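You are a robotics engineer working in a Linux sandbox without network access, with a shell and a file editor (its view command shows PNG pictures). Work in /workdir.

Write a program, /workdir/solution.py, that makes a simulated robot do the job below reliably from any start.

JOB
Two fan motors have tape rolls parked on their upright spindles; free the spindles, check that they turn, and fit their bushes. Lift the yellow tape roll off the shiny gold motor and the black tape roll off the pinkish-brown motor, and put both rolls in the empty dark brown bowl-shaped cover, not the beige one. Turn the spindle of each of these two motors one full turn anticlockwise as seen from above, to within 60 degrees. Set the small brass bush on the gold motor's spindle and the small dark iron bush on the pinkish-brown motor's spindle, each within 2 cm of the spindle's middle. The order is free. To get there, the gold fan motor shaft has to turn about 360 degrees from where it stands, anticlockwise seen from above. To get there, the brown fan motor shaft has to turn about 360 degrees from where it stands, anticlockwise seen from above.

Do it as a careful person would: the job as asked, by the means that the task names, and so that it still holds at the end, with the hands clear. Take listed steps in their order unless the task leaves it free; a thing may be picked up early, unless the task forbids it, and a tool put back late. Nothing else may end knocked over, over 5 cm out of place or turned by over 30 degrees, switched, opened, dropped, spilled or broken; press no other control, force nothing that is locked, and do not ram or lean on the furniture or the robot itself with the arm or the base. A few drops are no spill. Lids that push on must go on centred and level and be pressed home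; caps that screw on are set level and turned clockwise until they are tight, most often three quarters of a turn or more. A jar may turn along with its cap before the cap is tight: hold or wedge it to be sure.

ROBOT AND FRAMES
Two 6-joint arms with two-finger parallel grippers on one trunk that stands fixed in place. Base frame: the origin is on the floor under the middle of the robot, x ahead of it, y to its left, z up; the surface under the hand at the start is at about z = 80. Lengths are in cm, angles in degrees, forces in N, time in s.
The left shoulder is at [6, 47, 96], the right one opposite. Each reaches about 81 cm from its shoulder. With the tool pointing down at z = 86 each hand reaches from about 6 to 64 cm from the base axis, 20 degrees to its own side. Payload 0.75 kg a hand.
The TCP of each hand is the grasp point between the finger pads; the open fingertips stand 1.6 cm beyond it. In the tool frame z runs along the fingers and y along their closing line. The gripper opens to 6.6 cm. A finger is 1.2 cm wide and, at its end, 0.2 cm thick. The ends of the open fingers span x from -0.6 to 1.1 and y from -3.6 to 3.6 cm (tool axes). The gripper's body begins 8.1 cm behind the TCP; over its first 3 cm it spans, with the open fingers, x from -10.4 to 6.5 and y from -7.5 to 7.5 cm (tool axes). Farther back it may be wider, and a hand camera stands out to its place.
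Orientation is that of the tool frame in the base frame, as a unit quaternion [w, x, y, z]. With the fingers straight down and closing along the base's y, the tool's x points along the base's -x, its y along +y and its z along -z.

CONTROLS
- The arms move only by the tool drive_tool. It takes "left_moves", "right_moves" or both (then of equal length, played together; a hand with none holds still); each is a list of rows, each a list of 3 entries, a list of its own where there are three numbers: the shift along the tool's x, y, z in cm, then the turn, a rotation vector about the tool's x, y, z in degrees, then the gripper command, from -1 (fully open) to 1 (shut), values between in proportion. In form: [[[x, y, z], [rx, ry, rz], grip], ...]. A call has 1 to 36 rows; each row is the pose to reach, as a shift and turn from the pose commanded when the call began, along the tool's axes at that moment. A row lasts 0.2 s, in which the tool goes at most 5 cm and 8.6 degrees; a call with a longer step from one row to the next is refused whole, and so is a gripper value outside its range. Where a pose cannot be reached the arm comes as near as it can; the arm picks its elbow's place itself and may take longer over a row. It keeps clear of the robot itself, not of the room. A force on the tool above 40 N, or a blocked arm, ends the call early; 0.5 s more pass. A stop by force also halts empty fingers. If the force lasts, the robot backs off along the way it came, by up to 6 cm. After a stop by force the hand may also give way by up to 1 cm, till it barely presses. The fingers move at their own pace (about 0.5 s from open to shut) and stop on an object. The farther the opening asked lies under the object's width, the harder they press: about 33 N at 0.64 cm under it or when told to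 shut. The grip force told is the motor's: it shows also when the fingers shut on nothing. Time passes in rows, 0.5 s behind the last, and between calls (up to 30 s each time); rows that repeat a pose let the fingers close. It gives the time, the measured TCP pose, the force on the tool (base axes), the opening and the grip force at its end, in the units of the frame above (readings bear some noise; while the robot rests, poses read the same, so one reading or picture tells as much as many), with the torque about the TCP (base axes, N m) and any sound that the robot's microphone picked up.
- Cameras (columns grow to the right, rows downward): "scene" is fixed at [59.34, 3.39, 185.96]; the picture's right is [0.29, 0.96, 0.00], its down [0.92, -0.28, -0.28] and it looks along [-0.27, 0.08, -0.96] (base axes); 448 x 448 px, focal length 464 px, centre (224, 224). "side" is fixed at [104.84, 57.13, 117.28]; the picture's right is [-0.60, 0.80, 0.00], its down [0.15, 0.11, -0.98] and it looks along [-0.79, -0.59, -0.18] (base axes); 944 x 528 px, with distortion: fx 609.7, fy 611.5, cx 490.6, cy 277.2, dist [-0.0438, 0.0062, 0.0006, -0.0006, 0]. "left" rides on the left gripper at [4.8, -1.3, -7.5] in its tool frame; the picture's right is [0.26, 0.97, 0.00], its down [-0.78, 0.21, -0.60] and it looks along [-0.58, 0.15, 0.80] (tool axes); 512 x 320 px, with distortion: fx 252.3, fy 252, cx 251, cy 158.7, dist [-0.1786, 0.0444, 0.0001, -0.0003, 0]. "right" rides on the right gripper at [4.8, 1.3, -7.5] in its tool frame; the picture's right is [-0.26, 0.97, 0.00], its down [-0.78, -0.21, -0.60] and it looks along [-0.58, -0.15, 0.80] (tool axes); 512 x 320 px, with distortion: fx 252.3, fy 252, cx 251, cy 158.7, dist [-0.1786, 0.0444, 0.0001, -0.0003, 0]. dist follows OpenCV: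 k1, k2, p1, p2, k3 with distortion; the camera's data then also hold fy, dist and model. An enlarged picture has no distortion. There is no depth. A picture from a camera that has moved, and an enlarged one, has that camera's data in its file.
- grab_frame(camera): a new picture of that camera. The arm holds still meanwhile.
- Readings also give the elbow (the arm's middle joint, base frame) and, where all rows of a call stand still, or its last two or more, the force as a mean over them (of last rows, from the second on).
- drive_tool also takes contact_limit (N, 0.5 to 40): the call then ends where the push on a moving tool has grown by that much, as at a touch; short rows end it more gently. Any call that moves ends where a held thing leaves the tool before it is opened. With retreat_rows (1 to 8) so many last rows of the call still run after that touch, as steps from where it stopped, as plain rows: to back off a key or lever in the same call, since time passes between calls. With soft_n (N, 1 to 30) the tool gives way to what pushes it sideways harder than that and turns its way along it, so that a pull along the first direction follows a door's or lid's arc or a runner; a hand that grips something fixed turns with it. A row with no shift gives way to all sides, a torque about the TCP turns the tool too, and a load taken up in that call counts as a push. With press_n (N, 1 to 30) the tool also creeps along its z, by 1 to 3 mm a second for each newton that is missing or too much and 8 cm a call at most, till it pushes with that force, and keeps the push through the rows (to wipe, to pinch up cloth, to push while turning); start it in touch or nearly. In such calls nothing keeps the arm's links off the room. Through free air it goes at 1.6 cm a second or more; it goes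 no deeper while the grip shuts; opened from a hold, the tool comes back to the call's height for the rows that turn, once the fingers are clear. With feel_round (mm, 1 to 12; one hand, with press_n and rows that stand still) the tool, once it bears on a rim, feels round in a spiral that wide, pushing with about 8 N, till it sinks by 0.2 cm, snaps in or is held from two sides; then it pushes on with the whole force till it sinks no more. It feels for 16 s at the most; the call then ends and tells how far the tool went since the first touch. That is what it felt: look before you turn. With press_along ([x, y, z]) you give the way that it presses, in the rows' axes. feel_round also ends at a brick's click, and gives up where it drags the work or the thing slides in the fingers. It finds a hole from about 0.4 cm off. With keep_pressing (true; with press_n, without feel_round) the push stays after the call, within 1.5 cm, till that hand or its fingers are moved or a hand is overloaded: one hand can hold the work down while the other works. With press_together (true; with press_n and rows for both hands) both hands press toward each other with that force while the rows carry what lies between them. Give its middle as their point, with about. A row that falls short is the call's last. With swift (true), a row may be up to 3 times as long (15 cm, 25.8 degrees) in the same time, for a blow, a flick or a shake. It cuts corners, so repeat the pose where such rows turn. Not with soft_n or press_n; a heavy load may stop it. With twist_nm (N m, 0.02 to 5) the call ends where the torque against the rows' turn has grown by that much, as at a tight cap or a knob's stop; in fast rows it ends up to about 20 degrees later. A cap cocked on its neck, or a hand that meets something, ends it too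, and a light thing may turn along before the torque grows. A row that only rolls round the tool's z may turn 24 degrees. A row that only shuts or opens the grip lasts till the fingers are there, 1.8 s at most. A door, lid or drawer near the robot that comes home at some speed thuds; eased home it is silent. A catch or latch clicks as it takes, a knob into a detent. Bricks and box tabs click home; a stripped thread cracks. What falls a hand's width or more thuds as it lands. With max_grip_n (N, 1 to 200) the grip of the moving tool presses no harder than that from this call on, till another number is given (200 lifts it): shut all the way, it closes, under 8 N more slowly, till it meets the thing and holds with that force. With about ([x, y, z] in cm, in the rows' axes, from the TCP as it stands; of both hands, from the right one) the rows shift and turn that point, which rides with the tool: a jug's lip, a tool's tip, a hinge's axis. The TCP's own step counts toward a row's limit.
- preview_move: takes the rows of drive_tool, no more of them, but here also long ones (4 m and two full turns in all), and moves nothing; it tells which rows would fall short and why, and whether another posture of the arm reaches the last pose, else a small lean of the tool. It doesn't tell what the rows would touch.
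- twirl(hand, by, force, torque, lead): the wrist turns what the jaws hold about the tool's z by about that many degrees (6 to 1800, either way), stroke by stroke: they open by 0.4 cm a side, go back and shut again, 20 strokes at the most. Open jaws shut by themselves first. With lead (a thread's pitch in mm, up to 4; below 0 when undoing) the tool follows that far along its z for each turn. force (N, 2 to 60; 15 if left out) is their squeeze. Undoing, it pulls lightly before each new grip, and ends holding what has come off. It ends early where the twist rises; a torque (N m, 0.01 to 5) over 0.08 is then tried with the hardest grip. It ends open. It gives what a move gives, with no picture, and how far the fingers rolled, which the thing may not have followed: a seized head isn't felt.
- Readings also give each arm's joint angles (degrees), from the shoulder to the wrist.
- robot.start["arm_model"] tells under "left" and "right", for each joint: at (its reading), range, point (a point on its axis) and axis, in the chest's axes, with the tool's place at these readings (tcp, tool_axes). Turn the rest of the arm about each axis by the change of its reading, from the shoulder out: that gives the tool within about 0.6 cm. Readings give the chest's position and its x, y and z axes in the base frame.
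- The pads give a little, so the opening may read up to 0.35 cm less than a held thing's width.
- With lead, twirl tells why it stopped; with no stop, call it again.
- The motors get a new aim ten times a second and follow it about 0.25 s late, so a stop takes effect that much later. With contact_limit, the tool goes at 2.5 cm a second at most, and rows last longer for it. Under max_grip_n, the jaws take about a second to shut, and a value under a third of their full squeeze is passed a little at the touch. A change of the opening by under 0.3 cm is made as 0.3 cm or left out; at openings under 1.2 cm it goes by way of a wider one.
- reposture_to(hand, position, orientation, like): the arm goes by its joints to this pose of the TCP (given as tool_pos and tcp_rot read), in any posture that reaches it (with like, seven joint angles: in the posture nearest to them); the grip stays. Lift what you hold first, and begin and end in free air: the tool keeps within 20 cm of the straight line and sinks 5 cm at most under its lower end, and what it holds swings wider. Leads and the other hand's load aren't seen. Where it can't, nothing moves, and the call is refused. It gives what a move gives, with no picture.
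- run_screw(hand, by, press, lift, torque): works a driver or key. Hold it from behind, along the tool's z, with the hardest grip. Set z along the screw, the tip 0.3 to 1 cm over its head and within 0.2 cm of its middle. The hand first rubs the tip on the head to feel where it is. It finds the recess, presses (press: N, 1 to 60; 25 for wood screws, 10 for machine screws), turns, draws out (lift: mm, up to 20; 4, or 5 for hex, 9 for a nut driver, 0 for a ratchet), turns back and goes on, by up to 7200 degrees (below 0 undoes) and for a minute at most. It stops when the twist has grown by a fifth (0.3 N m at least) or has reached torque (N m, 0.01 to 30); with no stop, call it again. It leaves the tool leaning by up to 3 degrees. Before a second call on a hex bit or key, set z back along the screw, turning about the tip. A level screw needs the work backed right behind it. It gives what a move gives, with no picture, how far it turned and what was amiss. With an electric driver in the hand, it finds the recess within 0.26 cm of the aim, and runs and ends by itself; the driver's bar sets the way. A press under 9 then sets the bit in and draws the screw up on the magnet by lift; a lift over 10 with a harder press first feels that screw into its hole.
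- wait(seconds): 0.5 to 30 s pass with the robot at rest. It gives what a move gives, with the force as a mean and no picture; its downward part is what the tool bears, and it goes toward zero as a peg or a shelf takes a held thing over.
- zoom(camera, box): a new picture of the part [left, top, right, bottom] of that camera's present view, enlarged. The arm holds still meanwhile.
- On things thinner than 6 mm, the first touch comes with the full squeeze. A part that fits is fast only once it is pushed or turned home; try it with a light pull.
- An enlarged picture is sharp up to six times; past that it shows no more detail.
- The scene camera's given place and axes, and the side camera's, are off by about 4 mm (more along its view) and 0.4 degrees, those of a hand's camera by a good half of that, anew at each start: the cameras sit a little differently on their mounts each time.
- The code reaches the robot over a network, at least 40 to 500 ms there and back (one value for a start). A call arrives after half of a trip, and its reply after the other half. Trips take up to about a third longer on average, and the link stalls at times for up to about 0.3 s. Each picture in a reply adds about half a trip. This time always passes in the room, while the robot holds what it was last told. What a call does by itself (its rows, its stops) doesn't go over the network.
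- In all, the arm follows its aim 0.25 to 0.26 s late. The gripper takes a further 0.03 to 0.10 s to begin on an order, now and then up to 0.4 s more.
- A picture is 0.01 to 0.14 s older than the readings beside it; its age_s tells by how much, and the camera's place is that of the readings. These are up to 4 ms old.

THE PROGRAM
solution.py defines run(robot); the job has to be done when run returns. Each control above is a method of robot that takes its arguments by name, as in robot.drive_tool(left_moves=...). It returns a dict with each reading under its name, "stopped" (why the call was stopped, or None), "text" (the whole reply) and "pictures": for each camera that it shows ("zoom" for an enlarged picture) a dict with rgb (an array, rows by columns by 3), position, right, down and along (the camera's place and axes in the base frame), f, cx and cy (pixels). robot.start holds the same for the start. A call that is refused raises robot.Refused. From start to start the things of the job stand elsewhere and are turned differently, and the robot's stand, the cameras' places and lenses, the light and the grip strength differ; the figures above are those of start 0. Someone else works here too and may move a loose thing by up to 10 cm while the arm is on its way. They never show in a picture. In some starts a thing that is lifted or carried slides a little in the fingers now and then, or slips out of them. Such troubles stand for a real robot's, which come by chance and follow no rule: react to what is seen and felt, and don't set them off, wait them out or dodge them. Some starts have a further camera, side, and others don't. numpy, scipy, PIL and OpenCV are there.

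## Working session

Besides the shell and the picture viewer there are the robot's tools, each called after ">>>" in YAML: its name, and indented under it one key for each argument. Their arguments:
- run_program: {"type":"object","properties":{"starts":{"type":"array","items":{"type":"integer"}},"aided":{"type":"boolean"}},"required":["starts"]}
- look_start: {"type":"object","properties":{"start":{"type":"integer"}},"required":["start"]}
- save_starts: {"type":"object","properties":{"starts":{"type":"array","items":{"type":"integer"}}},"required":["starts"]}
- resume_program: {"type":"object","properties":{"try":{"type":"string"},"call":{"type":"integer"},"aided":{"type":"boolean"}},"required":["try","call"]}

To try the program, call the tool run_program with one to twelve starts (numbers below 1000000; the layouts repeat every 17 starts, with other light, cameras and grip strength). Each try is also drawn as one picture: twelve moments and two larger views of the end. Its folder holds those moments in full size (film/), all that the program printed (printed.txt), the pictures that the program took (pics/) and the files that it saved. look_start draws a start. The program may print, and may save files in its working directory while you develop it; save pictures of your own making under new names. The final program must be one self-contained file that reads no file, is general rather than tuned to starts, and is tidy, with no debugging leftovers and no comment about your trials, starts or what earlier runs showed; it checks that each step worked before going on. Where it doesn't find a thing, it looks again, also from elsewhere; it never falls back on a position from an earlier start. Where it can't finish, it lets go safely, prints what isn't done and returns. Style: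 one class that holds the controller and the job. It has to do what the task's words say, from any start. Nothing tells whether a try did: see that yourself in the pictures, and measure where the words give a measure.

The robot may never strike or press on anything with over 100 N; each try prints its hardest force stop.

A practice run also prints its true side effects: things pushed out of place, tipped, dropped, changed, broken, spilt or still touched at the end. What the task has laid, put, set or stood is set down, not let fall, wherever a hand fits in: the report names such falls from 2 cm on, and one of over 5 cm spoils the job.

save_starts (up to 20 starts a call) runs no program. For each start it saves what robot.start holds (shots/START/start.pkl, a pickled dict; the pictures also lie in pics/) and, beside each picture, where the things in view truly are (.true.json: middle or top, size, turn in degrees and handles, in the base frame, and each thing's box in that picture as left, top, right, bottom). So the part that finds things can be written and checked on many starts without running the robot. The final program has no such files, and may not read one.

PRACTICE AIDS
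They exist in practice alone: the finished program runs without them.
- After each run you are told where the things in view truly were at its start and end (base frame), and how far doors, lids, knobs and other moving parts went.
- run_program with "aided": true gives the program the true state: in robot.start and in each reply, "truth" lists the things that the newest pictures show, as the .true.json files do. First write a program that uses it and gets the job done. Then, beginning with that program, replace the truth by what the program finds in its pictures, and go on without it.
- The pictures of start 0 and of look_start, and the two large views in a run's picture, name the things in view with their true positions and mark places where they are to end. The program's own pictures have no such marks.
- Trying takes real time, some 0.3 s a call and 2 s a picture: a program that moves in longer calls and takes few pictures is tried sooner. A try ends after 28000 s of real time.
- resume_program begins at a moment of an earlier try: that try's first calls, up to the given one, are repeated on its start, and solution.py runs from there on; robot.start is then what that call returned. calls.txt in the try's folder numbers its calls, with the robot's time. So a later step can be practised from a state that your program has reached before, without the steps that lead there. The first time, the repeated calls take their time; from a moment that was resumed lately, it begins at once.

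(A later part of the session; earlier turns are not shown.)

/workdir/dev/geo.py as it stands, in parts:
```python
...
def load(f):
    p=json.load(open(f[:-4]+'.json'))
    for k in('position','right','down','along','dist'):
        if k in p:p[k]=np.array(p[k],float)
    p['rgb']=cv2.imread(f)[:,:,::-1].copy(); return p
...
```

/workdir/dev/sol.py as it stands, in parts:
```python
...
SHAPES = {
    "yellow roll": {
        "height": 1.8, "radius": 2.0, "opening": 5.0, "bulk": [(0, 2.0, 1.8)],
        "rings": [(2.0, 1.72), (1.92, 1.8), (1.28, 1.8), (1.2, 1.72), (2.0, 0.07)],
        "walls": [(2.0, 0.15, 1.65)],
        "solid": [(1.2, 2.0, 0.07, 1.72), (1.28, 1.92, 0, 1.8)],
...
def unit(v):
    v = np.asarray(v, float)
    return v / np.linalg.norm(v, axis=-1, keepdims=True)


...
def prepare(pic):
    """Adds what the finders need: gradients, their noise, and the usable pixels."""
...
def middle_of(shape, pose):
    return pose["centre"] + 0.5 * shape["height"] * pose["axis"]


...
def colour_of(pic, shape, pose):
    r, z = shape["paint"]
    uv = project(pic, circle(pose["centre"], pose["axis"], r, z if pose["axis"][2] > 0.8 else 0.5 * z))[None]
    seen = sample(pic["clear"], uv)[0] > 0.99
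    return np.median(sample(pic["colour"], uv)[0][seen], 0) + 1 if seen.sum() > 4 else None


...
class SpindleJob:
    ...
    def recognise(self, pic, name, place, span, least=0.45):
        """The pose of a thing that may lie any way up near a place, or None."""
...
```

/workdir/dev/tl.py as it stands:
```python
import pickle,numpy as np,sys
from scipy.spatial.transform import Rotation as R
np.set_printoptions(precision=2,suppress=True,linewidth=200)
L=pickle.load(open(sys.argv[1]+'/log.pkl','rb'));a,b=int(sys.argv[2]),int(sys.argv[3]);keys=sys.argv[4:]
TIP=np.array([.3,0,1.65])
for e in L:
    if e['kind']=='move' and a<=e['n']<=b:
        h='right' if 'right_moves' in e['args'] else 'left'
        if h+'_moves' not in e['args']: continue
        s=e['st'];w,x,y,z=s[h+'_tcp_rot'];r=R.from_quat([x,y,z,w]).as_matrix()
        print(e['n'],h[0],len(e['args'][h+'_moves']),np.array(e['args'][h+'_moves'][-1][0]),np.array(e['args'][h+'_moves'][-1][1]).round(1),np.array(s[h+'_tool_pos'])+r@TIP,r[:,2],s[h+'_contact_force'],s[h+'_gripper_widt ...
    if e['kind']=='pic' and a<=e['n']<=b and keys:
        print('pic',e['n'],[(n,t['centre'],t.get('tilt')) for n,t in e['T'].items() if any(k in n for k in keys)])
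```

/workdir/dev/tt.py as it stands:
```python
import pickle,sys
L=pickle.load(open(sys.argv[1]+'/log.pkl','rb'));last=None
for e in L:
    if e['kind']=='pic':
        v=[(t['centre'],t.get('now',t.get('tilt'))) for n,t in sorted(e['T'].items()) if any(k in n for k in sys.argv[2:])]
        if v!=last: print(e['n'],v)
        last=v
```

```bash
cd /workdir && N() { awk -F'[[ ]' -v a=$2 -v b=$3 '$2>=a && $2<=b' runs/$1/notes.txt | cut -c1-140; }; N 021_start18 58 82;  N 021_start18 280 345; python3 dev/tt.py runs/021_start18 "insulating" "brown fan motor" "scorched"| head -20;  python3 dev/tl.py runs/021_start18 283 332 | cut -c1-130; python3 dev/fv.py /tmp/a.png 4 336 021_start18:55,58,59,294,295,300,305,310
```

```text
[58 58s] change [45.80 18.90 80.00] 1.14
[59 58s] change [58.40 29.10 86.40] 1.02
[64 58s] survey yellow roll scene 0.17 [20.90 46.95 80.00] 0.10 [63.85 49.31 28.00] 93.00
[67 62s] survey yellow roll right 0.34 [44.90 21.50 80.00] 0.28 [157 145 58.10] 85.00
[81 84s] TROUBLE the yellow roll is not where it was looked for
[281 325s] gripped black roll 5.87
[283 328s] DROP black roll 7 10
[286 333s] TROUBLE the black roll slipped out of the fingers
[294 345s] calibrate right [0.20 0.06 -0.24] 0.92
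[295 345s] TROUBLE the brown motor is not where it was looked for
[299 349s] survey brown motor scene 0.48 [37.10 -1.90 88.40] 0.75 [133 105 98.84] 93.00
[301 353s] calibrate right [0.19 0.05 -0.23] 0.87
[302 353s] spot brown motor [36.44 -0.85 88.72] [-0.11 -0.24] 0.66 0.94 [132 104 95.31] 92.00
[302 353s] spot black roll [37.17 0.26 88.24] [-0.19 0.09] 0.67 1.00 [64.86 62.88 64.47] 92.00
[304 356s] spot black roll [37.26 0.03 88.88] [0.92 1.77] 0.83 1.00 [52.39 51.20 52.17] 92.00
[307 360s] gripped black roll 5.64
[318 370s] STOP stopped in row 1 (right hand): the force on the tool passed its limit at 40 N (the readings are from after the stop); the co
[318 370s] TROUBLE the right hand was stopped: stopped in row 1 (right hand): the force on the tool passed its limit at 40 N (the readings a
[331 389s] STOP stopped in row 1 (right hand): the force on the tool passed its limit at 45 N (the readings are from after the stop); the co
[331 389s] TROUBLE the right hand was stopped: stopped in row 1 (right hand): the force on the tool passed its limit at 45 N (the readings a
[337 401s] STOP stopped in row 1 (right hand): the force on the tool passed its limit at 40 N (the readings are from after the stop); the co
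[337 401s] TROUBLE the right hand was stopped: stopped in row 1 (right hand): the force on the tool passed its limit at 40 N (the readings a
[344 414s] STOP stopped in row 1 (right hand): the force on the tool passed its limit at 46 N (the readings are from after the stop); the co
[344 414s] TROUBLE the right hand was stopped: stopped in row 1 (right hand): the force on the tool passed its limit at 46 N (the readings a
5 [([53.0, -12.0, 84.2], 0), ([53.0, -12.0, 89.5], 0.0), ([53.0, -12.0, 89.3], 0), ([33.3, 4.5, 82.2], 0)]
294 [([37.1, -1.3, 84.2], 0), ([37.1, -1.3, 89.5], -174.2), ([37.6, -0.5, 89.3], 2), ([27.8, 10.8, 82.2], 0)]
349 [([34.9, -0.4, 84.2], 0), ([34.9, -0.4, 89.5], -416.6), ([27.7, -39.6, 111.3], 20), ([22.1, 12.5, 77.5], 66)]
366 [([34.9, -0.4, 84.2], 0), ([34.9, -0.4, 89.5], -416.6), ([53.5, -11.5, 80.9], 0), ([22.1, 12.5, 77.5], 66)]
283 r 2 [-0.23  0.04 -0.49] [-0.1 -0.5 -0.1] [ 53.13 -11.52  91.71] [ 0.23  0.21 -0.95] [19.8, 15.4, -1.2] 5.87 
284 r 10 [11.56 23.01  0.07] [ -9.2   0.1 -22.9] [30.72  0.16 89.16] [ 0.13  0.3  -0.94] [8.0, 14.9, 0.4] 6.59 
285 r 2 [0 0 0] [0 0 0] [30.71  0.16 89.17] [ 0.13  0.3  -0.94] [7.4, 13.9, -0.6] 6.59 
286 r 1 [0 0 0] [0 0 0] [30.6   0.17 89.1 ] [ 0.13  0.3  -0.94] [10.0, 15.1, 0.2] 0.0 
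287 r 1 [0 0 0] [0 0 0] [30.51  0.2  89.12] [ 0.13  0.3  -0.94] [2.8, 6.3, -3.9] 4.01 
288 r 2 [-2.    0.16 -5.05] [ 0.  -0.4  0.3] [30.52  0.19 93.66] [ 0.12  0.3  -0.95] [1.2, 0.8, -8.1] 4.01 
289 r 3 [ 1.84 -0.22 -0.  ] [-0.1 18.  -0.8] [29.59 -1.66 95.29] [-0.    0.07 -1.  ] [-11.6, -18.3, -4.1] 4.01 
290 r 16 [ 33.7  -14.63 -19.27] [ 3.6 -3.2 42.4] [ 27.33 -39.23 111.42] [ 0.05  0.06 -1.  ] [3.8, 2.8, -6.5] 4.01 
292 r 13 [-26.07  14.49  12.99] [ -2.9  -5.3 -16.4] [ 47.11 -16.85  97.31] [ 0.05  0.08 -1.  ] [-17.8, -13.1, -7.4] 4.01 
293 r 1 [0 0 0] [0 0 0] [ 47.12 -16.82  97.3 ] [ 0.05  0.08 -1.  ] [-10.1, -6.7, -2.7] 6.59 
296 r 13 [ 28.38  -5.8  -16.89] [ 1.4  0.4 16.2] [ 27.4  -39.07 111.31] [ 0.05  0.06 -1.  ] [11.4, 5.2, 7.0] 6.59 
300 r 14 [-15.97  28.05  13.14] [ -3.2  -2.8 -35.7] [33.13 -7.67 97.37] [-0.    0.06 -1.  ] [-10.3, -16.5, -6.2] 6.59 
303 r 5 [-8.4   0.93  6.42] [  0.1 -16.7  -0.8] [37.39  0.49 91.28] [ 0.15  0.29 -0.94] [-5.5, -8.7, 2.8] 6.59 
305 r 1 [ 0.36 -0.63  0.11] [ 0.4  2.7 -0.2] [37.44  0.11 91.04] [ 0.14  0.26 -0.96] [-13.4, -17.8, -3.8] 6.59 
306 r 6 [0.94 0.44 2.13] [-0.3  0.3  0.1] [37.33  0.17 89.13] [ 0.14  0.26 -0.96] [2.2, 2.7, 6.6] 6.59 
307 r 1 [0 0 0] [0 0 0] [37.25  0.22 89.1 ] [ 0.14  0.26 -0.96] [3.2, 3.8, 8.5] 5.64 
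308 r 5 [-1.75  0.2  -4.68] [ 0.4 -1.9 -0.8] [37.15  0.19 91.05] [ 0.13  0.24 -0.96] [1.1, 1.2, -8.3] 5.64 
309 r 2 [-0.14 -0.38 -0.44] [ 0.1 -0.4  0.3] [37.19  0.24 91.45] [ 0.13  0.24 -0.96] [0.6, 0.6, -8.8] 5.64 
310 r 3 [3.75 6.04 2.21] [-2.2 -2.  -4.4] [32.79  0.38 89.63] [ 0.16  0.29 -0.94] [19.2, 14.6, 1.4] 5.62 
311 r 1 [1.14 0.58 2.08] [-0.6  2.4 -0.4] [32.42  0.46 89.32] [ 0.15  0.3  -0.94] [12.6, 1.2, 8.4] 5.64 
312 r 1 [-0.45  0.62 -0.3 ] [-0.5 -0.1 -0.2] [32.31  0.51 89.33] [ 0.15  0.29 -0.94] [3.8, -19.5, 2.0] 5.64 
313 r 1 [1.04 0.53 1.8 ] [-0.5  0.6 -0.1] [32.02  0.89 89.15] [ 0.15  0.31 -0.94] [14.3, -1.9, 23.3] 5.62 
314 r 1 [0.32 0.48 0.56] [-0.3  0.7 -0.1] [32.02  0.93 89.15] [ 0.15  0.32 -0.94] [14.7, -7.0, 26.1] 5.6 
315 r 1 [0.5  0.48 0.54] [-0.4  1.3 -0.2] [32.01  0.95 89.15] [ 0.15  0.32 -0.94] [16.4, -9.6, 25.5] 5.6 
316 r 1 [0.3  0.46 0.55] [-0.4  0.7 -0.2] [32.    0.98 89.14] [ 0.15  0.32 -0.94] [11.1, -20.6, 22.1] 5.6 
317 r 1 [0.3  0.45 0.57] [-0.4  0.7 -0.2] [31.99  1.   89.14] [ 0.15  0.32 -0.94] [9.5, -25.9, 25.9] 5.6 
318 r 1 [0.29 0.44 0.57] [-0.3  0.8 -0.2] [31.99  0.9  89.11] [ 0.15  0.32 -0.94] [0.6, -2.1, -0.9] 5.6 stopped in row 1 (right ha
319 r 2 [-2.1   0.46 -5.68] [-0.9 -0.9  0.8] [31.76  0.83 93.34] [ 0.13  0.31 -0.94] [1.5, 1.7, -8.9] 5.6 
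320 r 3 [2.21 1.58 1.37] [-0.9 18.6 -2.3] [29.3   0.03 93.64] [-0.01  0.08 -1.  ] [-10.4, -21.2, -5.1] 5.6 
321 r 17 [ 34.83 -14.33 -21.21] [ 3.1 -3.7 41.5] [ 26.94 -38.71 111.23] [ 0.04  0.09 -1.  ] [2.7, 2.9, -8.2] 5.6 
323 r 18 [-13.9   39.51  23.23] [-10.3 -15.5 -43.6] [27.7   3.02 88.55] [ 0.09  0.31 -0.95] [-8.1, -17.1, 9.6] 5.6 
324 r 2 [-0.05 -2.89 -2.31] [ 2.5 -1.7  0.7] [27.89  2.29 88.58] [ 0.09  0.31 -0.95] [-0.8, 24.6, 4.4] 5.6 
325 r 2 [-0.92 -0.59 -0.78] [ 0.5 -1.   0.7] [28.3   2.22 89.08] [ 0.1   0.3  -0.95] [-11.4, 0.8, -3.1] 5.6 
326 r 2 [ 0.62 -0.62  0.57] [ 0.5  0.5 -0.1] [28.34  2.21 89.09] [ 0.1   0.3  -0.95] [-5.2, 20.8, 6.9] 5.6 
327 r 2 [ 0.19 -0.59  1.98] [0.5 1.4 0.6] [29.32  2.16 89.06] [ 0.12  0.31 -0.94] [-20.3, -11.3, 12.7] 5.6 
328 r 1 [-0.03 -0.49 -1.98] [ 0.1 -0.9  0.2] [29.87  1.75 89.08] [ 0.12  0.3  -0.94] [-0.8, 21.1, 3.8] 5.6 
329 r 1 [1.42 0.1  3.68] [-1.5  2.5  2.3] [30.21  1.96 89.14] [ 0.12  0.33 -0.94] [-10.8, 4.5, 27.7] 5.6 
330 r 1 [ 0.34 -1.12  0.65] [ 2.2  0.6 -1.5] [30.28  2.   89.06] [ 0.13  0.32 -0.94] [-16.3, 4.3, 32.2] 5.6 
331 r 1 [ 0.37 -0.55  0.6 ] [0.4 0.8 0.1] [30.35  2.02 89.06] [ 0.13  0.33 -0.94] [-12.1, -3.1, 18.1] 5.6 stopped in row 1 (right 
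332 r 2 [-2.06 -0.36 -5.56] [ 1.5 -0.8 -1.1] [30.59  1.54 93.07] [ 0.14  0.3  -0.94] [-0.4, 1.7, -8.9] 5.6 
```

View /tmp/a.png

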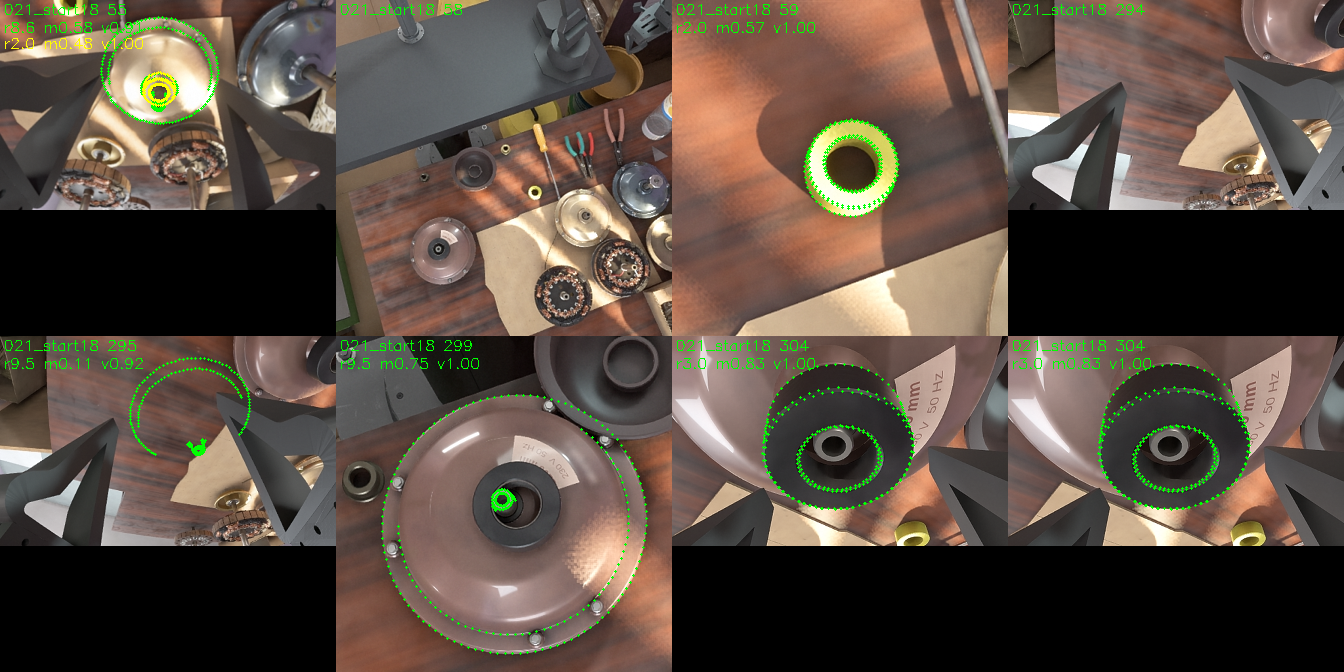

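```bash
cd /workdir && N() { awk -F'[[ ]' -v a=$2 -v b=$3 '$2>=a && $2<=b' runs/$1/notes.txt | cut -c1-125; }; for s in 19 20 21; do echo == $s; grep -E "DROP|TROUB|recog|change|set down|grip " runs/021_start$s/notes.txt | cut -c1-110 | awk '!/change/ || n++<14' | head -48; done; echo; python3 dev/tt.py runs/021_start20 "bush"; python3 dev/tt.py runs/021_start21 "brass"; python3 dev/tt.py runs/021_start19 "iron"
```

```text
== 19
[35 26s] DROP yellow roll 4 19
[38 32s] TROUBLE the yellow roll slipped out of the fingers
[50 52s] change [44.90 20.70 80.00] 1.01
[51 52s] recognise yellow roll [45.41 18.80 82.79] [1.00 -0.01 -0.06] 0.59 173 [225 203 101] 97.00
[51 52s] change [53.60 30.00 86.40] 0.98
[52 52s] change [40.40 18.00 80.00] 0.80
[53 52s] grip left [7.11 34.39 36.00]
[55 58s] recognise yellow roll [44.16 20.43 81.96] [0.99 0.17 -0.01] 0.68 95 [227 211 117] 86.00
[56 58s] recognise yellow roll [44.18 20.44 81.86] [-0.98 -0.18 0.01] 0.73 196 [237 217 114] 86.00
[56 58s] grip left [9.48 44.49 24.00]
[65 71s] set down yellow roll 9.87 [27.40 20.60 80.00] 60.00 -30 -64.47
[71 84s] grip left [0.00 0.00 0.00]
[74 88s] recognise yellow roll [27.86 20.62 80.99] [0.01 -0.02 1.00] 0.66 234 [239 225 126] 86.00
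[75 88s] recognise yellow roll [27.86 20.60 80.91] [0.00 -0.00 1.00] 0.75 234 [223 209 108] 86.00
[75 88s] grip left [0.00 0.00 0.00]
[97 113s] recognise yellow roll [32.81 4.38 82.35] [-0.19 -0.39 0.90] 0.75 226 [193 182 78.72] 68.00
[109 131s] grip left [0.38 -15.00 2.00]
[113 136s] grip left [0.38 -15.00 2.00]
[123 146s] DROP brass bush 5 8
[126 150s] TROUBLE the brass bush slipped out of the fingers
[140 170s] change [40.40 20.10 80.00] 0.98
[141 170s] recognise brass bush [40.35 19.88 80.34] [-0.00 -0.01 1.00] 0.60 329 [177 151 111] 98.00
[141 170s] change [35.00 18.90 80.00] 0.94
[142 170s] change [22.10 27.90 80.00] 0.90
[143 170s] recognise brass bush [23.11 27.86 81.81] [0.04 0.99 -0.13] 0.60 223 [245 190 90.04] 98.00
[143 170s] change [34.70 26.40 80.00] 0.64
[144 170s] change [44.90 25.80 80.00] 0.47
[145 170s] recognise brass bush [45.87 26.46 76.71] [0.95 0.30 -0.06] 0.57 193 [222 196 169] 98.00
[145 170s] grip left [0.00 0.00 0.00]
[148 178s] recognise brass bush [40.02 20.00 80.45] [0.02 0.00 1.00] 0.67 300 [197 175 129] 89.00
[149 178s] recognise brass bush [40.01 20.00 80.73] [0.01 -0.00 1.00] 0.80 300 [183 163 120] 89.00
[149 178s] grip left [0.00 0.00 0.00]
[158 189s] set down brass bush 0.37 [39.40 20.60 80.00] 0.00 0 -0.51
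[164 198s] grip left [0.00 0.00 0.00]
[167 200s] recognise brass bush [39.26 20.59 80.62] [0.02 -0.02 1.00] 0.68 299 [182 162 119] 89.00
[168 200s] recognise brass bush [39.22 20.61 80.75] [0.01 -0.00 1.00] 0.81 300 [178 158 117] 89.00
[168 200s] grip left [0.00 0.00 0.00]
[209 245s] DROP black roll 4 5
[212 249s] TROUBLE the black roll slipped out of the fingers
[243 283s] recognise black roll [35.05 9.39 83.09] [-0.08 -0.07 -0.99] 0.71 139 [87.39 79.89 80.46] 84.00
[255 299s] grip right [1.15 -45.00 6.00]
[259 303s] grip right [0.98 0.00 6.00]
[271 317s] TROUBLE the brown motor is not where it was looked for
[272 318s] DROP iron bush 0 3
[275 321s] TROUBLE the iron bush slipped out of the fingers
[287 337s] change [23.60 -7.50 80.00] 1.09
[342 368s] TROUBLE the iron bush is not where it was looked for
[350 378s] change [23.60 -7.80 80.00] 1.09
== 20
[34 39s] DROP yellow roll 0 18
[37 47s] TROUBLE the yellow roll slipped out of the fingers
[67 94s] recognise yellow roll [29.44 3.97 81.96] [-0.23 -0.39 0.89] 0.74 231 [221 210 91.74] 84.00
[79 117s] grip left [0.50 -30.00 0.00]
[83 122s] grip left [0.50 -30.00 0.00]
[95 141s] TROUBLE the gold motor is not where it was looked for
[97 145s] DROP brass bush 3 15
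[100 151s] TROUBLE the brass bush slipped out of the fingers
[110 167s] change [36.80 17.10 80.00] 1.09
[111 167s] change [37.10 46.20 80.00] 0.97
[112 167s] recognise brass bush [36.94 46.50 79.95] [0.01 0.01 -1.00] 0.80 109 [143 116 83.02] 92.00
[112 167s] change [41.30 37.20 80.00] 0.35
[113 167s] grip left [24.89 0.00 -30.00]
[113 167s] grip right [302 0.00 42.00]
[116 175s] recognise brass bush [36.33 45.48 80.50] [0.01 0.01 -1.00] 0.89 98 [150 130 95.23] 96.00
[117 175s] recognise brass bush [36.29 45.49 80.60] [0.00 -0.00 -1.00] 0.84 99 [147 127 92.88] 96.00
[117 175s] grip left [23.60 0.00 -30.00]
[125 189s] TROUBLE the left hand stays 0.9 cm short
[133 203s] grip left [24.89 0.00 -30.00]
[133 203s] grip right [302 0.00 42.00]
[137 209s] recognise brass bush [36.34 45.50 80.47] [0.01 0.00 -1.00] 0.91 97 [143 123 89.77] 96.00
[138 209s] recognise brass bush [36.30 45.50 80.59] [0.00 -0.00 -1.00] 0.85 98 [156 135 98.93] 96.00
[138 209s] grip left [23.60 0.00 -30.00]
[146 223s] TROUBLE the left hand stays 0.8 cm short
[154 237s] grip left [24.89 0.00 -30.00]
[154 237s] grip right [302 0.00 42.00]
[158 243s] recognise brass bush [36.33 45.46 80.46] [0.01 0.01 -1.00] 0.90 97 [153 133 96.76] 96.00
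[159 243s] recognise brass bush [36.29 45.46 80.58] [0.00 -0.00 -1.00] 0.84 98 [155 134 97.69] 96.00
[159 243s] grip left [23.60 0.00 -30.00]
[167 257s] TROUBLE the left hand stays 0.9 cm short
[175 271s] grip left [24.89 0.00 -30.00]
[175 271s] grip right [302 0.00 42.00]
[179 277s] recognise brass bush [36.31 45.51 80.49] [0.00 0.01 -1.00] 0.89 97 [155 134 97.99] 96.00
[180 277s] recognise brass bush [36.27 45.52 80.62] [-0.00 -0.00 -1.00] 0.87 98 [152 131 96.05] 96.00
[180 277s] grip left [23.60 0.00 -30.00]
[188 291s] TROUBLE the left hand stays 0.9 cm short
[218 330s] DROP black roll 5 7
[225 340s] recognise black roll [30.88 8.26 82.15] [-0.09 -0.16 -0.98] 0.66 140 [55.21 52.06 55.19] 61.00
[237 360s] grip right [1.15 -45.00 6.00]
[241 365s] grip right [1.15 -45.00 6.00]
[251 381s] DROP iron bush 7 10
[254 386s] TROUBLE the iron bush slipped out of the fingers
[268 409s] change [23.60 -13.80 80.00] 1.08
[324 466s] TROUBLE the iron bush is not where it was looked for
[332 478s] change [23.60 -13.80 80.00] 1.08
[333 478s] change [44.90 48.00 80.00] 0.21
[388 535s] TROUBLE the iron bush is not where it was looked for
[396 548s] change [23.60 -13.80 80.00] 1.08
== 21
[33 30s] DROP yellow roll 5 6
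[36 35s] TROUBLE the yellow roll slipped out of the fingers
[66 76s] recognise yellow roll [35.51 7.35 82.29] [-0.22 -0.36 0.91] 0.74 232 [207 186 79.50] 72.00
[78 97s] grip left [0.25 15.00 0.00]
[82 102s] grip left [0.25 15.00 0.00]
[94 119s] DROP brass bush 0 2
[97 122s] TROUBLE the brass bush slipped out of the fingers
[111 144s] change [23.90 9.60 80.00] 1.14
[112 144s] change [41.90 35.70 80.00] 0.91
[113 144s] change [31.10 40.20 80.00] 0.25
[159 186s] TROUBLE the brass bush is not where it was looked for
[167 198s] change [23.90 9.60 80.00] 1.14
[168 198s] change [41.90 35.70 80.00] 0.91
[169 198s] change [31.70 39.90 80.00] 0.25
[217 240s] TROUBLE the brass bush is not where it was looked for
[225 252s] change [23.90 9.60 80.00] 1.13
[226 252s] change [41.90 35.70 80.00] 0.92
[227 252s] change [30.20 40.20 80.00] 0.26
[275 295s] TROUBLE the brass bush is not where it was looked for
[283 307s] change [23.90 9.60 80.00] 1.14
[284 307s] change [41.90 35.70 80.00] 0.91
[285 307s] change [29.90 40.20 80.00] 0.26
[333 350s] TROUBLE the brass bush is not where it was looked for
[341 362s] change [23.90 9.60 80.00] 1.13
[342 362s] change [41.90 35.70 80.00] 0.92
[390 405s] TROUBLE the brass bush is not where it was looked for
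[413 430s] DROP black roll 0 1
[416 434s] TROUBLE the black roll slipped out of the fingers
[424 443s] recognise black roll [38.50 10.66 82.25] [0.17 0.31 0.94] 0.75 262 [76.25 70.59 71.55] 90.00
[433 456s] grip right [0.27 0.00 4.00]
[437 461s] grip right [0.27 0.00 4.00]
[447 474s] DROP iron bush 2 8
[450 478s] TROUBLE the iron bush slipped out of the fingers
[465 498s] recognise iron bush [32.00 -3.27 80.64] [-0.00 -0.00 1.00] 0.65 325 [97.08 87.03 73.98] 90.00
[466 498s] grip right [0.27 0.00 4.00]
[469 506s] recognise iron bush [31.77 -4.18 80.58] [0.02 -0.01 1.00] 0.58 300 [83.77 77.13 67.31] 89.00
[470 506s] recognise iron bush [31.71 -4.22 80.85] [0.01 0.01 1.00] 0.77 302 [74.46 68.51 59.93] 89.00
[470 506s] grip right [0.27 0.00 4.00]

5 [([36.4, 17.2, 80.7], 0), ([22.8, -13.5, 80.7], 0)]
92 [([36.5, 17.3, 83.6], 0), ([22.8, -13.5, 80.7], 0)]
95 [([52.7, 30.0, 91.2], 12), ([22.8, -13.5, 80.7], 0)]
105 [([36.4, 45.8, 80.7], 180), ([22.8, -13.5, 80.7], 0)]
250 [([36.4, 45.8, 80.7], 180), ([22.8, -13.3, 84.0], 1)]
263 [([36.4, 45.8, 80.7], 180), ([17.2, -14.8, 5.3], 180)]
5 [([23.2, 9.7, 80.7], 0)]
91 [([23.4, 9.9, 83.5], 1)]
94 [([52.4, 30.4, 91.3], 10)]
106 [([41.6, 35.5, 81.6], 78)]
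5 [([22.9, -7.4, 80.7], 0)]
268 [([23.1, -7.4, 83.7], 0)]
271 [([47.7, -13.2, 91.9], 10)]
282 [([80.7, -33.6, 0.7], 0)]
```

```bash
cd /workdir && N() { awk -F'[[ ]' -v a=$2 -v b=$3 '$2>=a && $2<=b' runs/$1/notes.txt | cut -c1-125; }; N 021_start20 396 425; python3 dev/tl.py runs/021_start20 119 125 | cut -c1-130; N 021_start20 92 95; N 021_start19 268 271; python3 dev/fv.py /tmp/a.png 3 448 021_start19:271 021_start20:95,117,120,415 021_start21:113
```

```text
[396 548s] change [23.60 -13.80 80.00] 1.08
[397 548s] change [44.90 47.70 80.00] 0.21
[398 548s] recognise iron bush [46.09 47.15 79.35] [0.73 0.63 0.27] 0.63 222 [83.91 89.94 95.51] 92.00
[398 548s] grip right [374 -26.58 42.00]
[398 548s] grip left [8.73 40.92 -30.00]
[401 555s] recognise iron bush [44.84 49.67 79.54] [0.94 0.08 0.33] 0.64 219 [67.49 72.89 80.52] 78.00
[402 555s] recognise iron bush [44.76 50.24 79.62] [0.95 0.03 0.32] 0.52 219 [78.77 84.48 92.65] 78.00
[402 555s] grip left [6.52 -1.53 -30.00]
[405 562s] STOP stopped in row 2 (left hand): the force on the tool passed its limit at 69 N (the readings are from after the
[405 562s] TROUBLE the left hand was stopped: stopped in row 2 (left hand): the force on the tool passed its limit at 69 N (t
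[412 574s] spot brown motor [47.85 -11.77 88.51] [0.24 -0.58] 0.64 0.72 [143 117 114] 81.00
[412 574s] SEAT None None
[412 574s] grip right [374 -26.58 42.00]
[412 574s] grip left [8.73 40.92 -30.00]
[418 585s] recognise iron bush [45.24 49.49 79.87] [0.93 0.09 0.36] 0.69 219 [48.09 52.80 59.73] 78.00
[419 585s] recognise iron bush [45.20 50.22 79.78] [0.94 0.03 0.35] 0.54 220 [49.78 55.93 62.67] 78.00
[419 585s] grip left [5.83 -1.23 -30.00]
[422 592s] STOP stopped in row 2 (left hand): the force on the tool passed its limit at 52 N (the readings are from after the
[422 592s] TROUBLE the left hand was stopped: stopped in row 2 (left hand): the force on the tool passed its limit at 52 N (t
119 l 1 [0 0 0] [0 0 0] [36.31 45.4  87.55] [-0.52 -0.01 -0.86] [-10.3, 0.7, 0.2] 4.19 
120 l 2 [-1.51  0.25  3.24] [-0.2  0.3  0.4] [36.4  45.43 84.39] [-0.51 -0.01 -0.86] [3.8, -0.2, 5.6] 4.19 
122 l 3 [-1.22  0.11  2.05] [2.1 0.4 0.9] [36.29 45.54 81.81] [-0.52 -0.03 -0.86] [3.9, -0.4, 5.7] 4.19 
123 l 4 [-0.7   0.03  0.94] [ 0.2 -0.1  0. ] [36.59 45.48 81.56] [-0.5  -0.04 -0.86] [-10.7, -0.7, 21.4] 4.19 
124 l 3 [0.01 0.   0.01] [-0.  0. -0.] [36.63 45.44 81.5 ] [-0.5  -0.04 -0.87] [-17.0, -0.3, 20.8] 4.19 
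125 l 3 [-0.33  0.   -0.38] [-0.1 -0.7  0. ] [36.83 45.43 81.47] [-0.5  -0.04 -0.87] [-22.0, -1.6, 16.7] 4.19 
[92 136s] spot brass bush [36.58 17.66 82.86] [0.33 -0.43] 0.82 0.77 [170 150 112] 96.00
[92 136s] in hand [0.53 0.01 1.86] [0.10 -0.14]
[95 141s] spot brass bush [52.80 30.09 90.51] [-10.37 4.27] 0.76 0.78 [102 88.33 62.97] 96.00
[95 141s] in hand [0.55 -0.00 1.94] [1.18 0.05]
[95 141s] TROUBLE the gold motor is not where it was looked for
[268 312s] spot iron bush [22.86 -6.62 83.42] [0.62 1.15] 0.76 0.87 [55.31 44.00 39.12] 93.00
[268 312s] in hand [0.50 -0.02 1.75] [-6.61 0.24]
[271 317s] spot iron bush [47.86 -12.72 91.65] [-6.36 -5.84] 0.73 0.86 [67.75 59.62 49.31] 93.00
[271 317s] in hand [0.50 -0.01 1.76] [-6.68 0.06]
[271 317s] TROUBLE the brown motor is not where it was looked for
```

View /tmp/a.png

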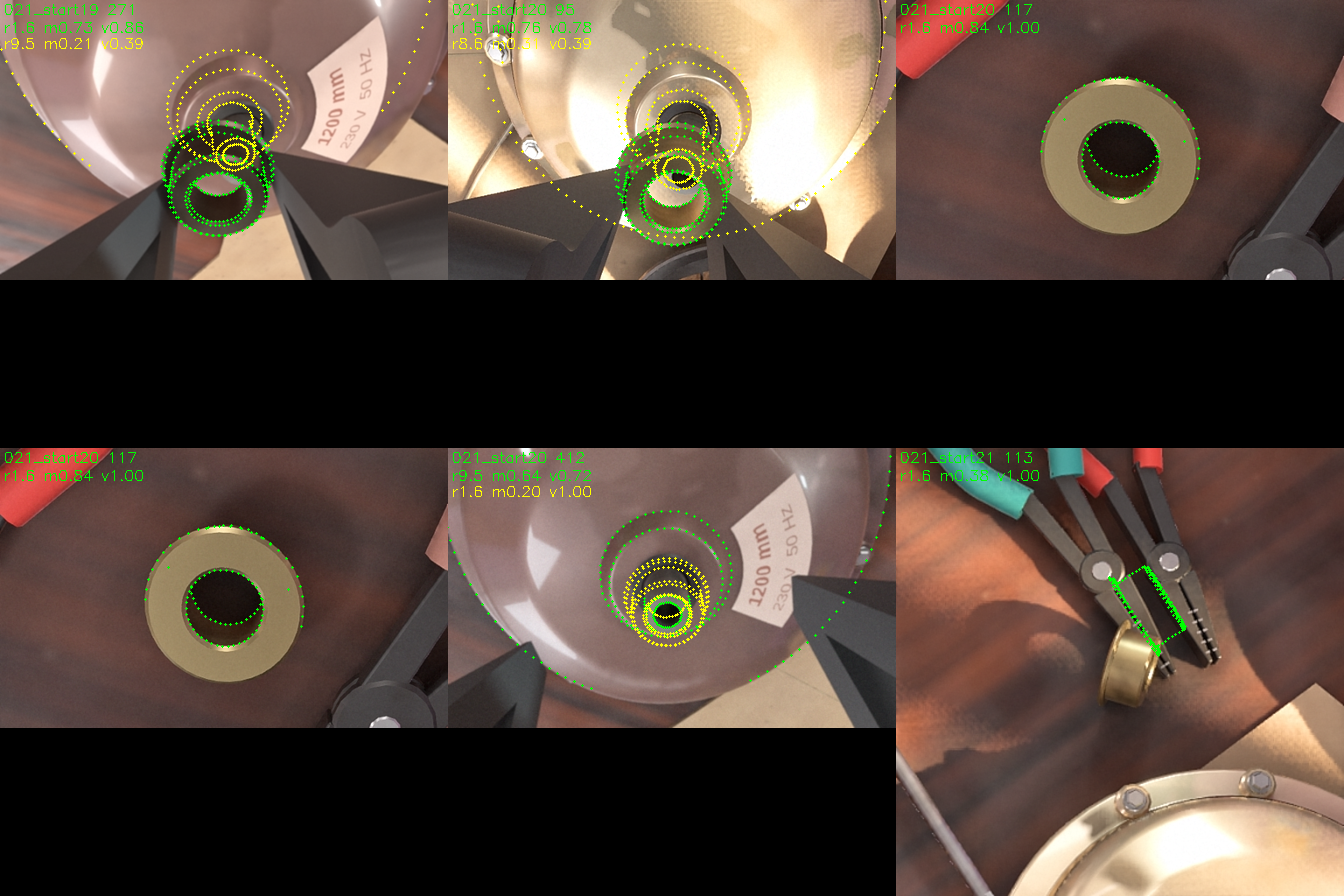

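```bash
cd /workdir && cat > dev/r0.py <<'E'
"""collects the pictures in which fallen things were sought"""
import sys,pickle,glob,re,numpy as np
sys.path.insert(0,'/workdir/dev');import sol
TN={2.0:['yellow tape roll'],3.0:['insulating tape roll'],1.6:['brass shaft bush','iron shaft bush']}
NM={'yellow tape roll':'yellow roll','insulating tape roll':'black roll','brass shaft bush':'brass bush','iron shaft bush':'iron bush'}
out=[]
for r in sorted(glob.glob('/workdir/runs/0[1-9]*_start*')):
    if int(r.split('/')[-1][:3])<14: continue
    try: L=pickle.load(open(r+'/log.pkl','rb'))
    except Exception: continue
    P={e['n']:e for e in L if e['kind']=='pic'};seen=set();keys=set()
    notes=open(r+'/notes.txt').read()
    ch={int(m[1])+1:np.array(m[2].split(),float) for m in re.finditer(r'\[(\d+) \d+s\] change \[(.*?)\]',notes)}
    slips=[(int(m[1]),m[2]) for m in re.finditer(r'\[(\d+) \d+s\] TROUBLE the (\w+ bush) slipped',notes)]
    for e in L:
        if e['kind']!='fit' or e['guess'][2:]!=(0.8,8) or e['n'] in seen: continue
        seen.add(e['n']);p=P[e['n']];rad=e['shape']['radius']
        if rad==1.6:
            s=[x for n,x in slips if n<e['n']]
            if not s: continue
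            tn={'brass bush':'brass shaft bush','iron bush':'iron shaft bush'}[s[-1]]
        else: tn=TN[rad][0]
        t=p['T'][tn];name=NM[tn];true=np.array(t['centre'])
        if p['camera']=='scene':
            if e['n'] not in ch: continue
            place=ch[e['n']];span=rad
        else:
            place=true-0.5*e['shape']['height']*sol.UP+[.5,-.5,0];span=3
            if 'dist' in p['pic'] and len([o for o in out if o['whole']])>14: continue
        key=(name,p['camera'],tuple((place/2).round()),tuple(true.round()),round(p['pic']['f']/300))
        if key in keys: continue
        keys.add(key)
        out.append(dict(run=r[-11:],n=e['n'],camera=p['camera'],pic=p['pic'],clear=e['clear'],name=name,place=place,span=span,true=true,tilt=t.get('tilt'),whole='dist' in p['pic']))
pickle.dump(out,open('/tmp/rec.pkl','wb'));print(len(out),sum(o['camera']=='scene' for o in out))
E
cat > dev/r1.py <<'E'
import sys,pickle,numpy as np,time
sys.path.insert(0,'/workdir/dev');import sol
from sol import *
from multiprocessing import Pool
np.set_printoptions(precision=2,suppress=True,linewidth=200)
D=pickle.load(open('/tmp/rec.pkl','rb'));J=SpindleJob.__new__(SpindleJob)
def f(o):
    pic=prepare(o['pic']);pic['clear']=np.unpackbits(o['clear'])[:pic['clear'].size].reshape(pic['clear'].shape).astype(np.float32)
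    b=J.recognise(pic,o['name'],o['place'],o['span'],0.3);sh=SHAPES[o['name']]
    there=np.linalg.norm((o['true']-o['place'])[:2])<3.5
    if b is None: return there,o,None
    d=middle_of(sh,b)-o['true'];s=unit(o['true']-pic['position']);d-=s*(d@s)
    return there,o,(np.linalg.norm(d),b['match'],b['points'],np.degrees(np.arccos(b['axis'][2])),colour_of(pic,sh,b))
R=Pool(2).map(f,D)
for grp in (True,False):
  for cam in (True,False):
    print('--- there' if grp else '--- absent','scene' if cam else 'hand');ok=[]
    for there,o,r in R:
        if there!=grp or (o['camera']=='scene')!=cam: continue
        tilt=o['tilt'] if 'bush' in o['name'] else min(o['tilt'],180-o['tilt'])
        good=r is not None and r[0]<1.7 and abs(r[3]-tilt)<15
        if grp and good and r[1]>0.6 or (not grp and r is None): ok.append(r and round(r[1],2));continue
        print(o['run'],o['n'],o['name'],o['tilt'],'good' if good else 'BAD',r and 'err %.1f m %.2f pts %d tilt %.0f %s'%r)
    print('fine',len(ok),sorted(filter(None,ok))[:8])
E
python3 dev/r0.py && time python3 dev/r1.py
```

```text
104 57
--- there scene
021_start18 59 yellow roll 0 BAD None
021_start18 410 iron bush 173 BAD err 0.8 m 0.65 pts 104 tilt 146 [86.08 78.07 67.17]
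021_start19 51 yellow roll 90 BAD err 2.4 m 0.59 pts 173 tilt 87 [225.21 203.09 100.54]
021_start19 141 brass bush 0 good err 0.5 m 0.60 pts 329 tilt 0 [176.81 151.38 110.76]
021_start21 113 brass bush 78 BAD None
021_start21 466 iron bush 0 BAD err 3.0 m 0.31 pts 223 tilt 94 [163.15 119.84  99.73]
fine 11 [0.65, 0.66, 0.67, 0.71, 0.72, 0.73, 0.75, 0.75]
--- there hand
/014_start5 133 black roll 180 good err 0.9 m 0.56 pts 257 tilt 6 [88.83 82.51 81.35]
/014_start8 133 brass bush 0 good err 0.8 m 0.55 pts 299 tilt 3 [209.22 186.08 132.56]
015_start10 163 black roll 5 good err 0.4 m 0.56 pts 244 tilt 7 [91.22 81.91 78.92]
019_start14 243 iron bush 180 BAD err 0.7 m 0.75 pts 132 tilt 159 [84.13 79.49 70.75]
019_start14 266 iron bush 103 good err 0.6 m 0.55 pts 133 tilt 103 [55.58 51.1  44.22]
019_start14 267 iron bush 103 BAD None
021_start18 243 brass bush 6 good err 0.3 m 0.55 pts 304 tilt 4 [155.5  132.05  93.17]
021_start18 413 iron bush 173 BAD err 0.9 m 0.73 pts 132 tilt 154 [76.04 69.88 60.27]
021_start18 414 iron bush 173 BAD err 0.9 m 0.55 pts 115 tilt 153 [73.06 66.91 57.87]
021_start20 401 iron bush 180 BAD None
021_start20 402 iron bush 180 BAD None
021_start21 469 iron bush 0 good err 0.9 m 0.58 pts 300 tilt 1 [83.69 76.98 67.45]
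fine 35 [0.62, 0.66, 0.67, 0.67, 0.68, 0.68, 0.68, 0.68]
--- absent scene
/014_start5 130 black roll 180 BAD err 43.4 m 0.47 pts 206 tilt 86 [73.57 62.4  61.91]
021_start18 411 iron bush 173 BAD err 4.1 m 0.46 pts 174 tilt 84 [119.07  95.95  88.9 ]
021_start19 143 brass bush 0 BAD err 18.7 m 0.60 pts 223 tilt 98 [245.45 190.06  90.04]
021_start19 145 brass bush 0 BAD err 8.9 m 0.57 pts 193 tilt 93 [221.64 196.27 168.75]
021_start19 288 iron bush 0 BAD err 47.1 m 0.50 pts 223 tilt 74 [97.04 71.34 68.06]
021_start19 352 iron bush 0 BAD err 72.1 m 0.45 pts 223 tilt 73 [64.67 61.14 66.3 ]
021_start20 334 iron bush 180 BAD err 58.4 m 0.55 pts 223 tilt 77 [82.62 90.45 96.35]
fine 33 []
--- absent hand
fine 0 []
real	0m37.318s
user	1m11.436s
sys	0m0.263s
```

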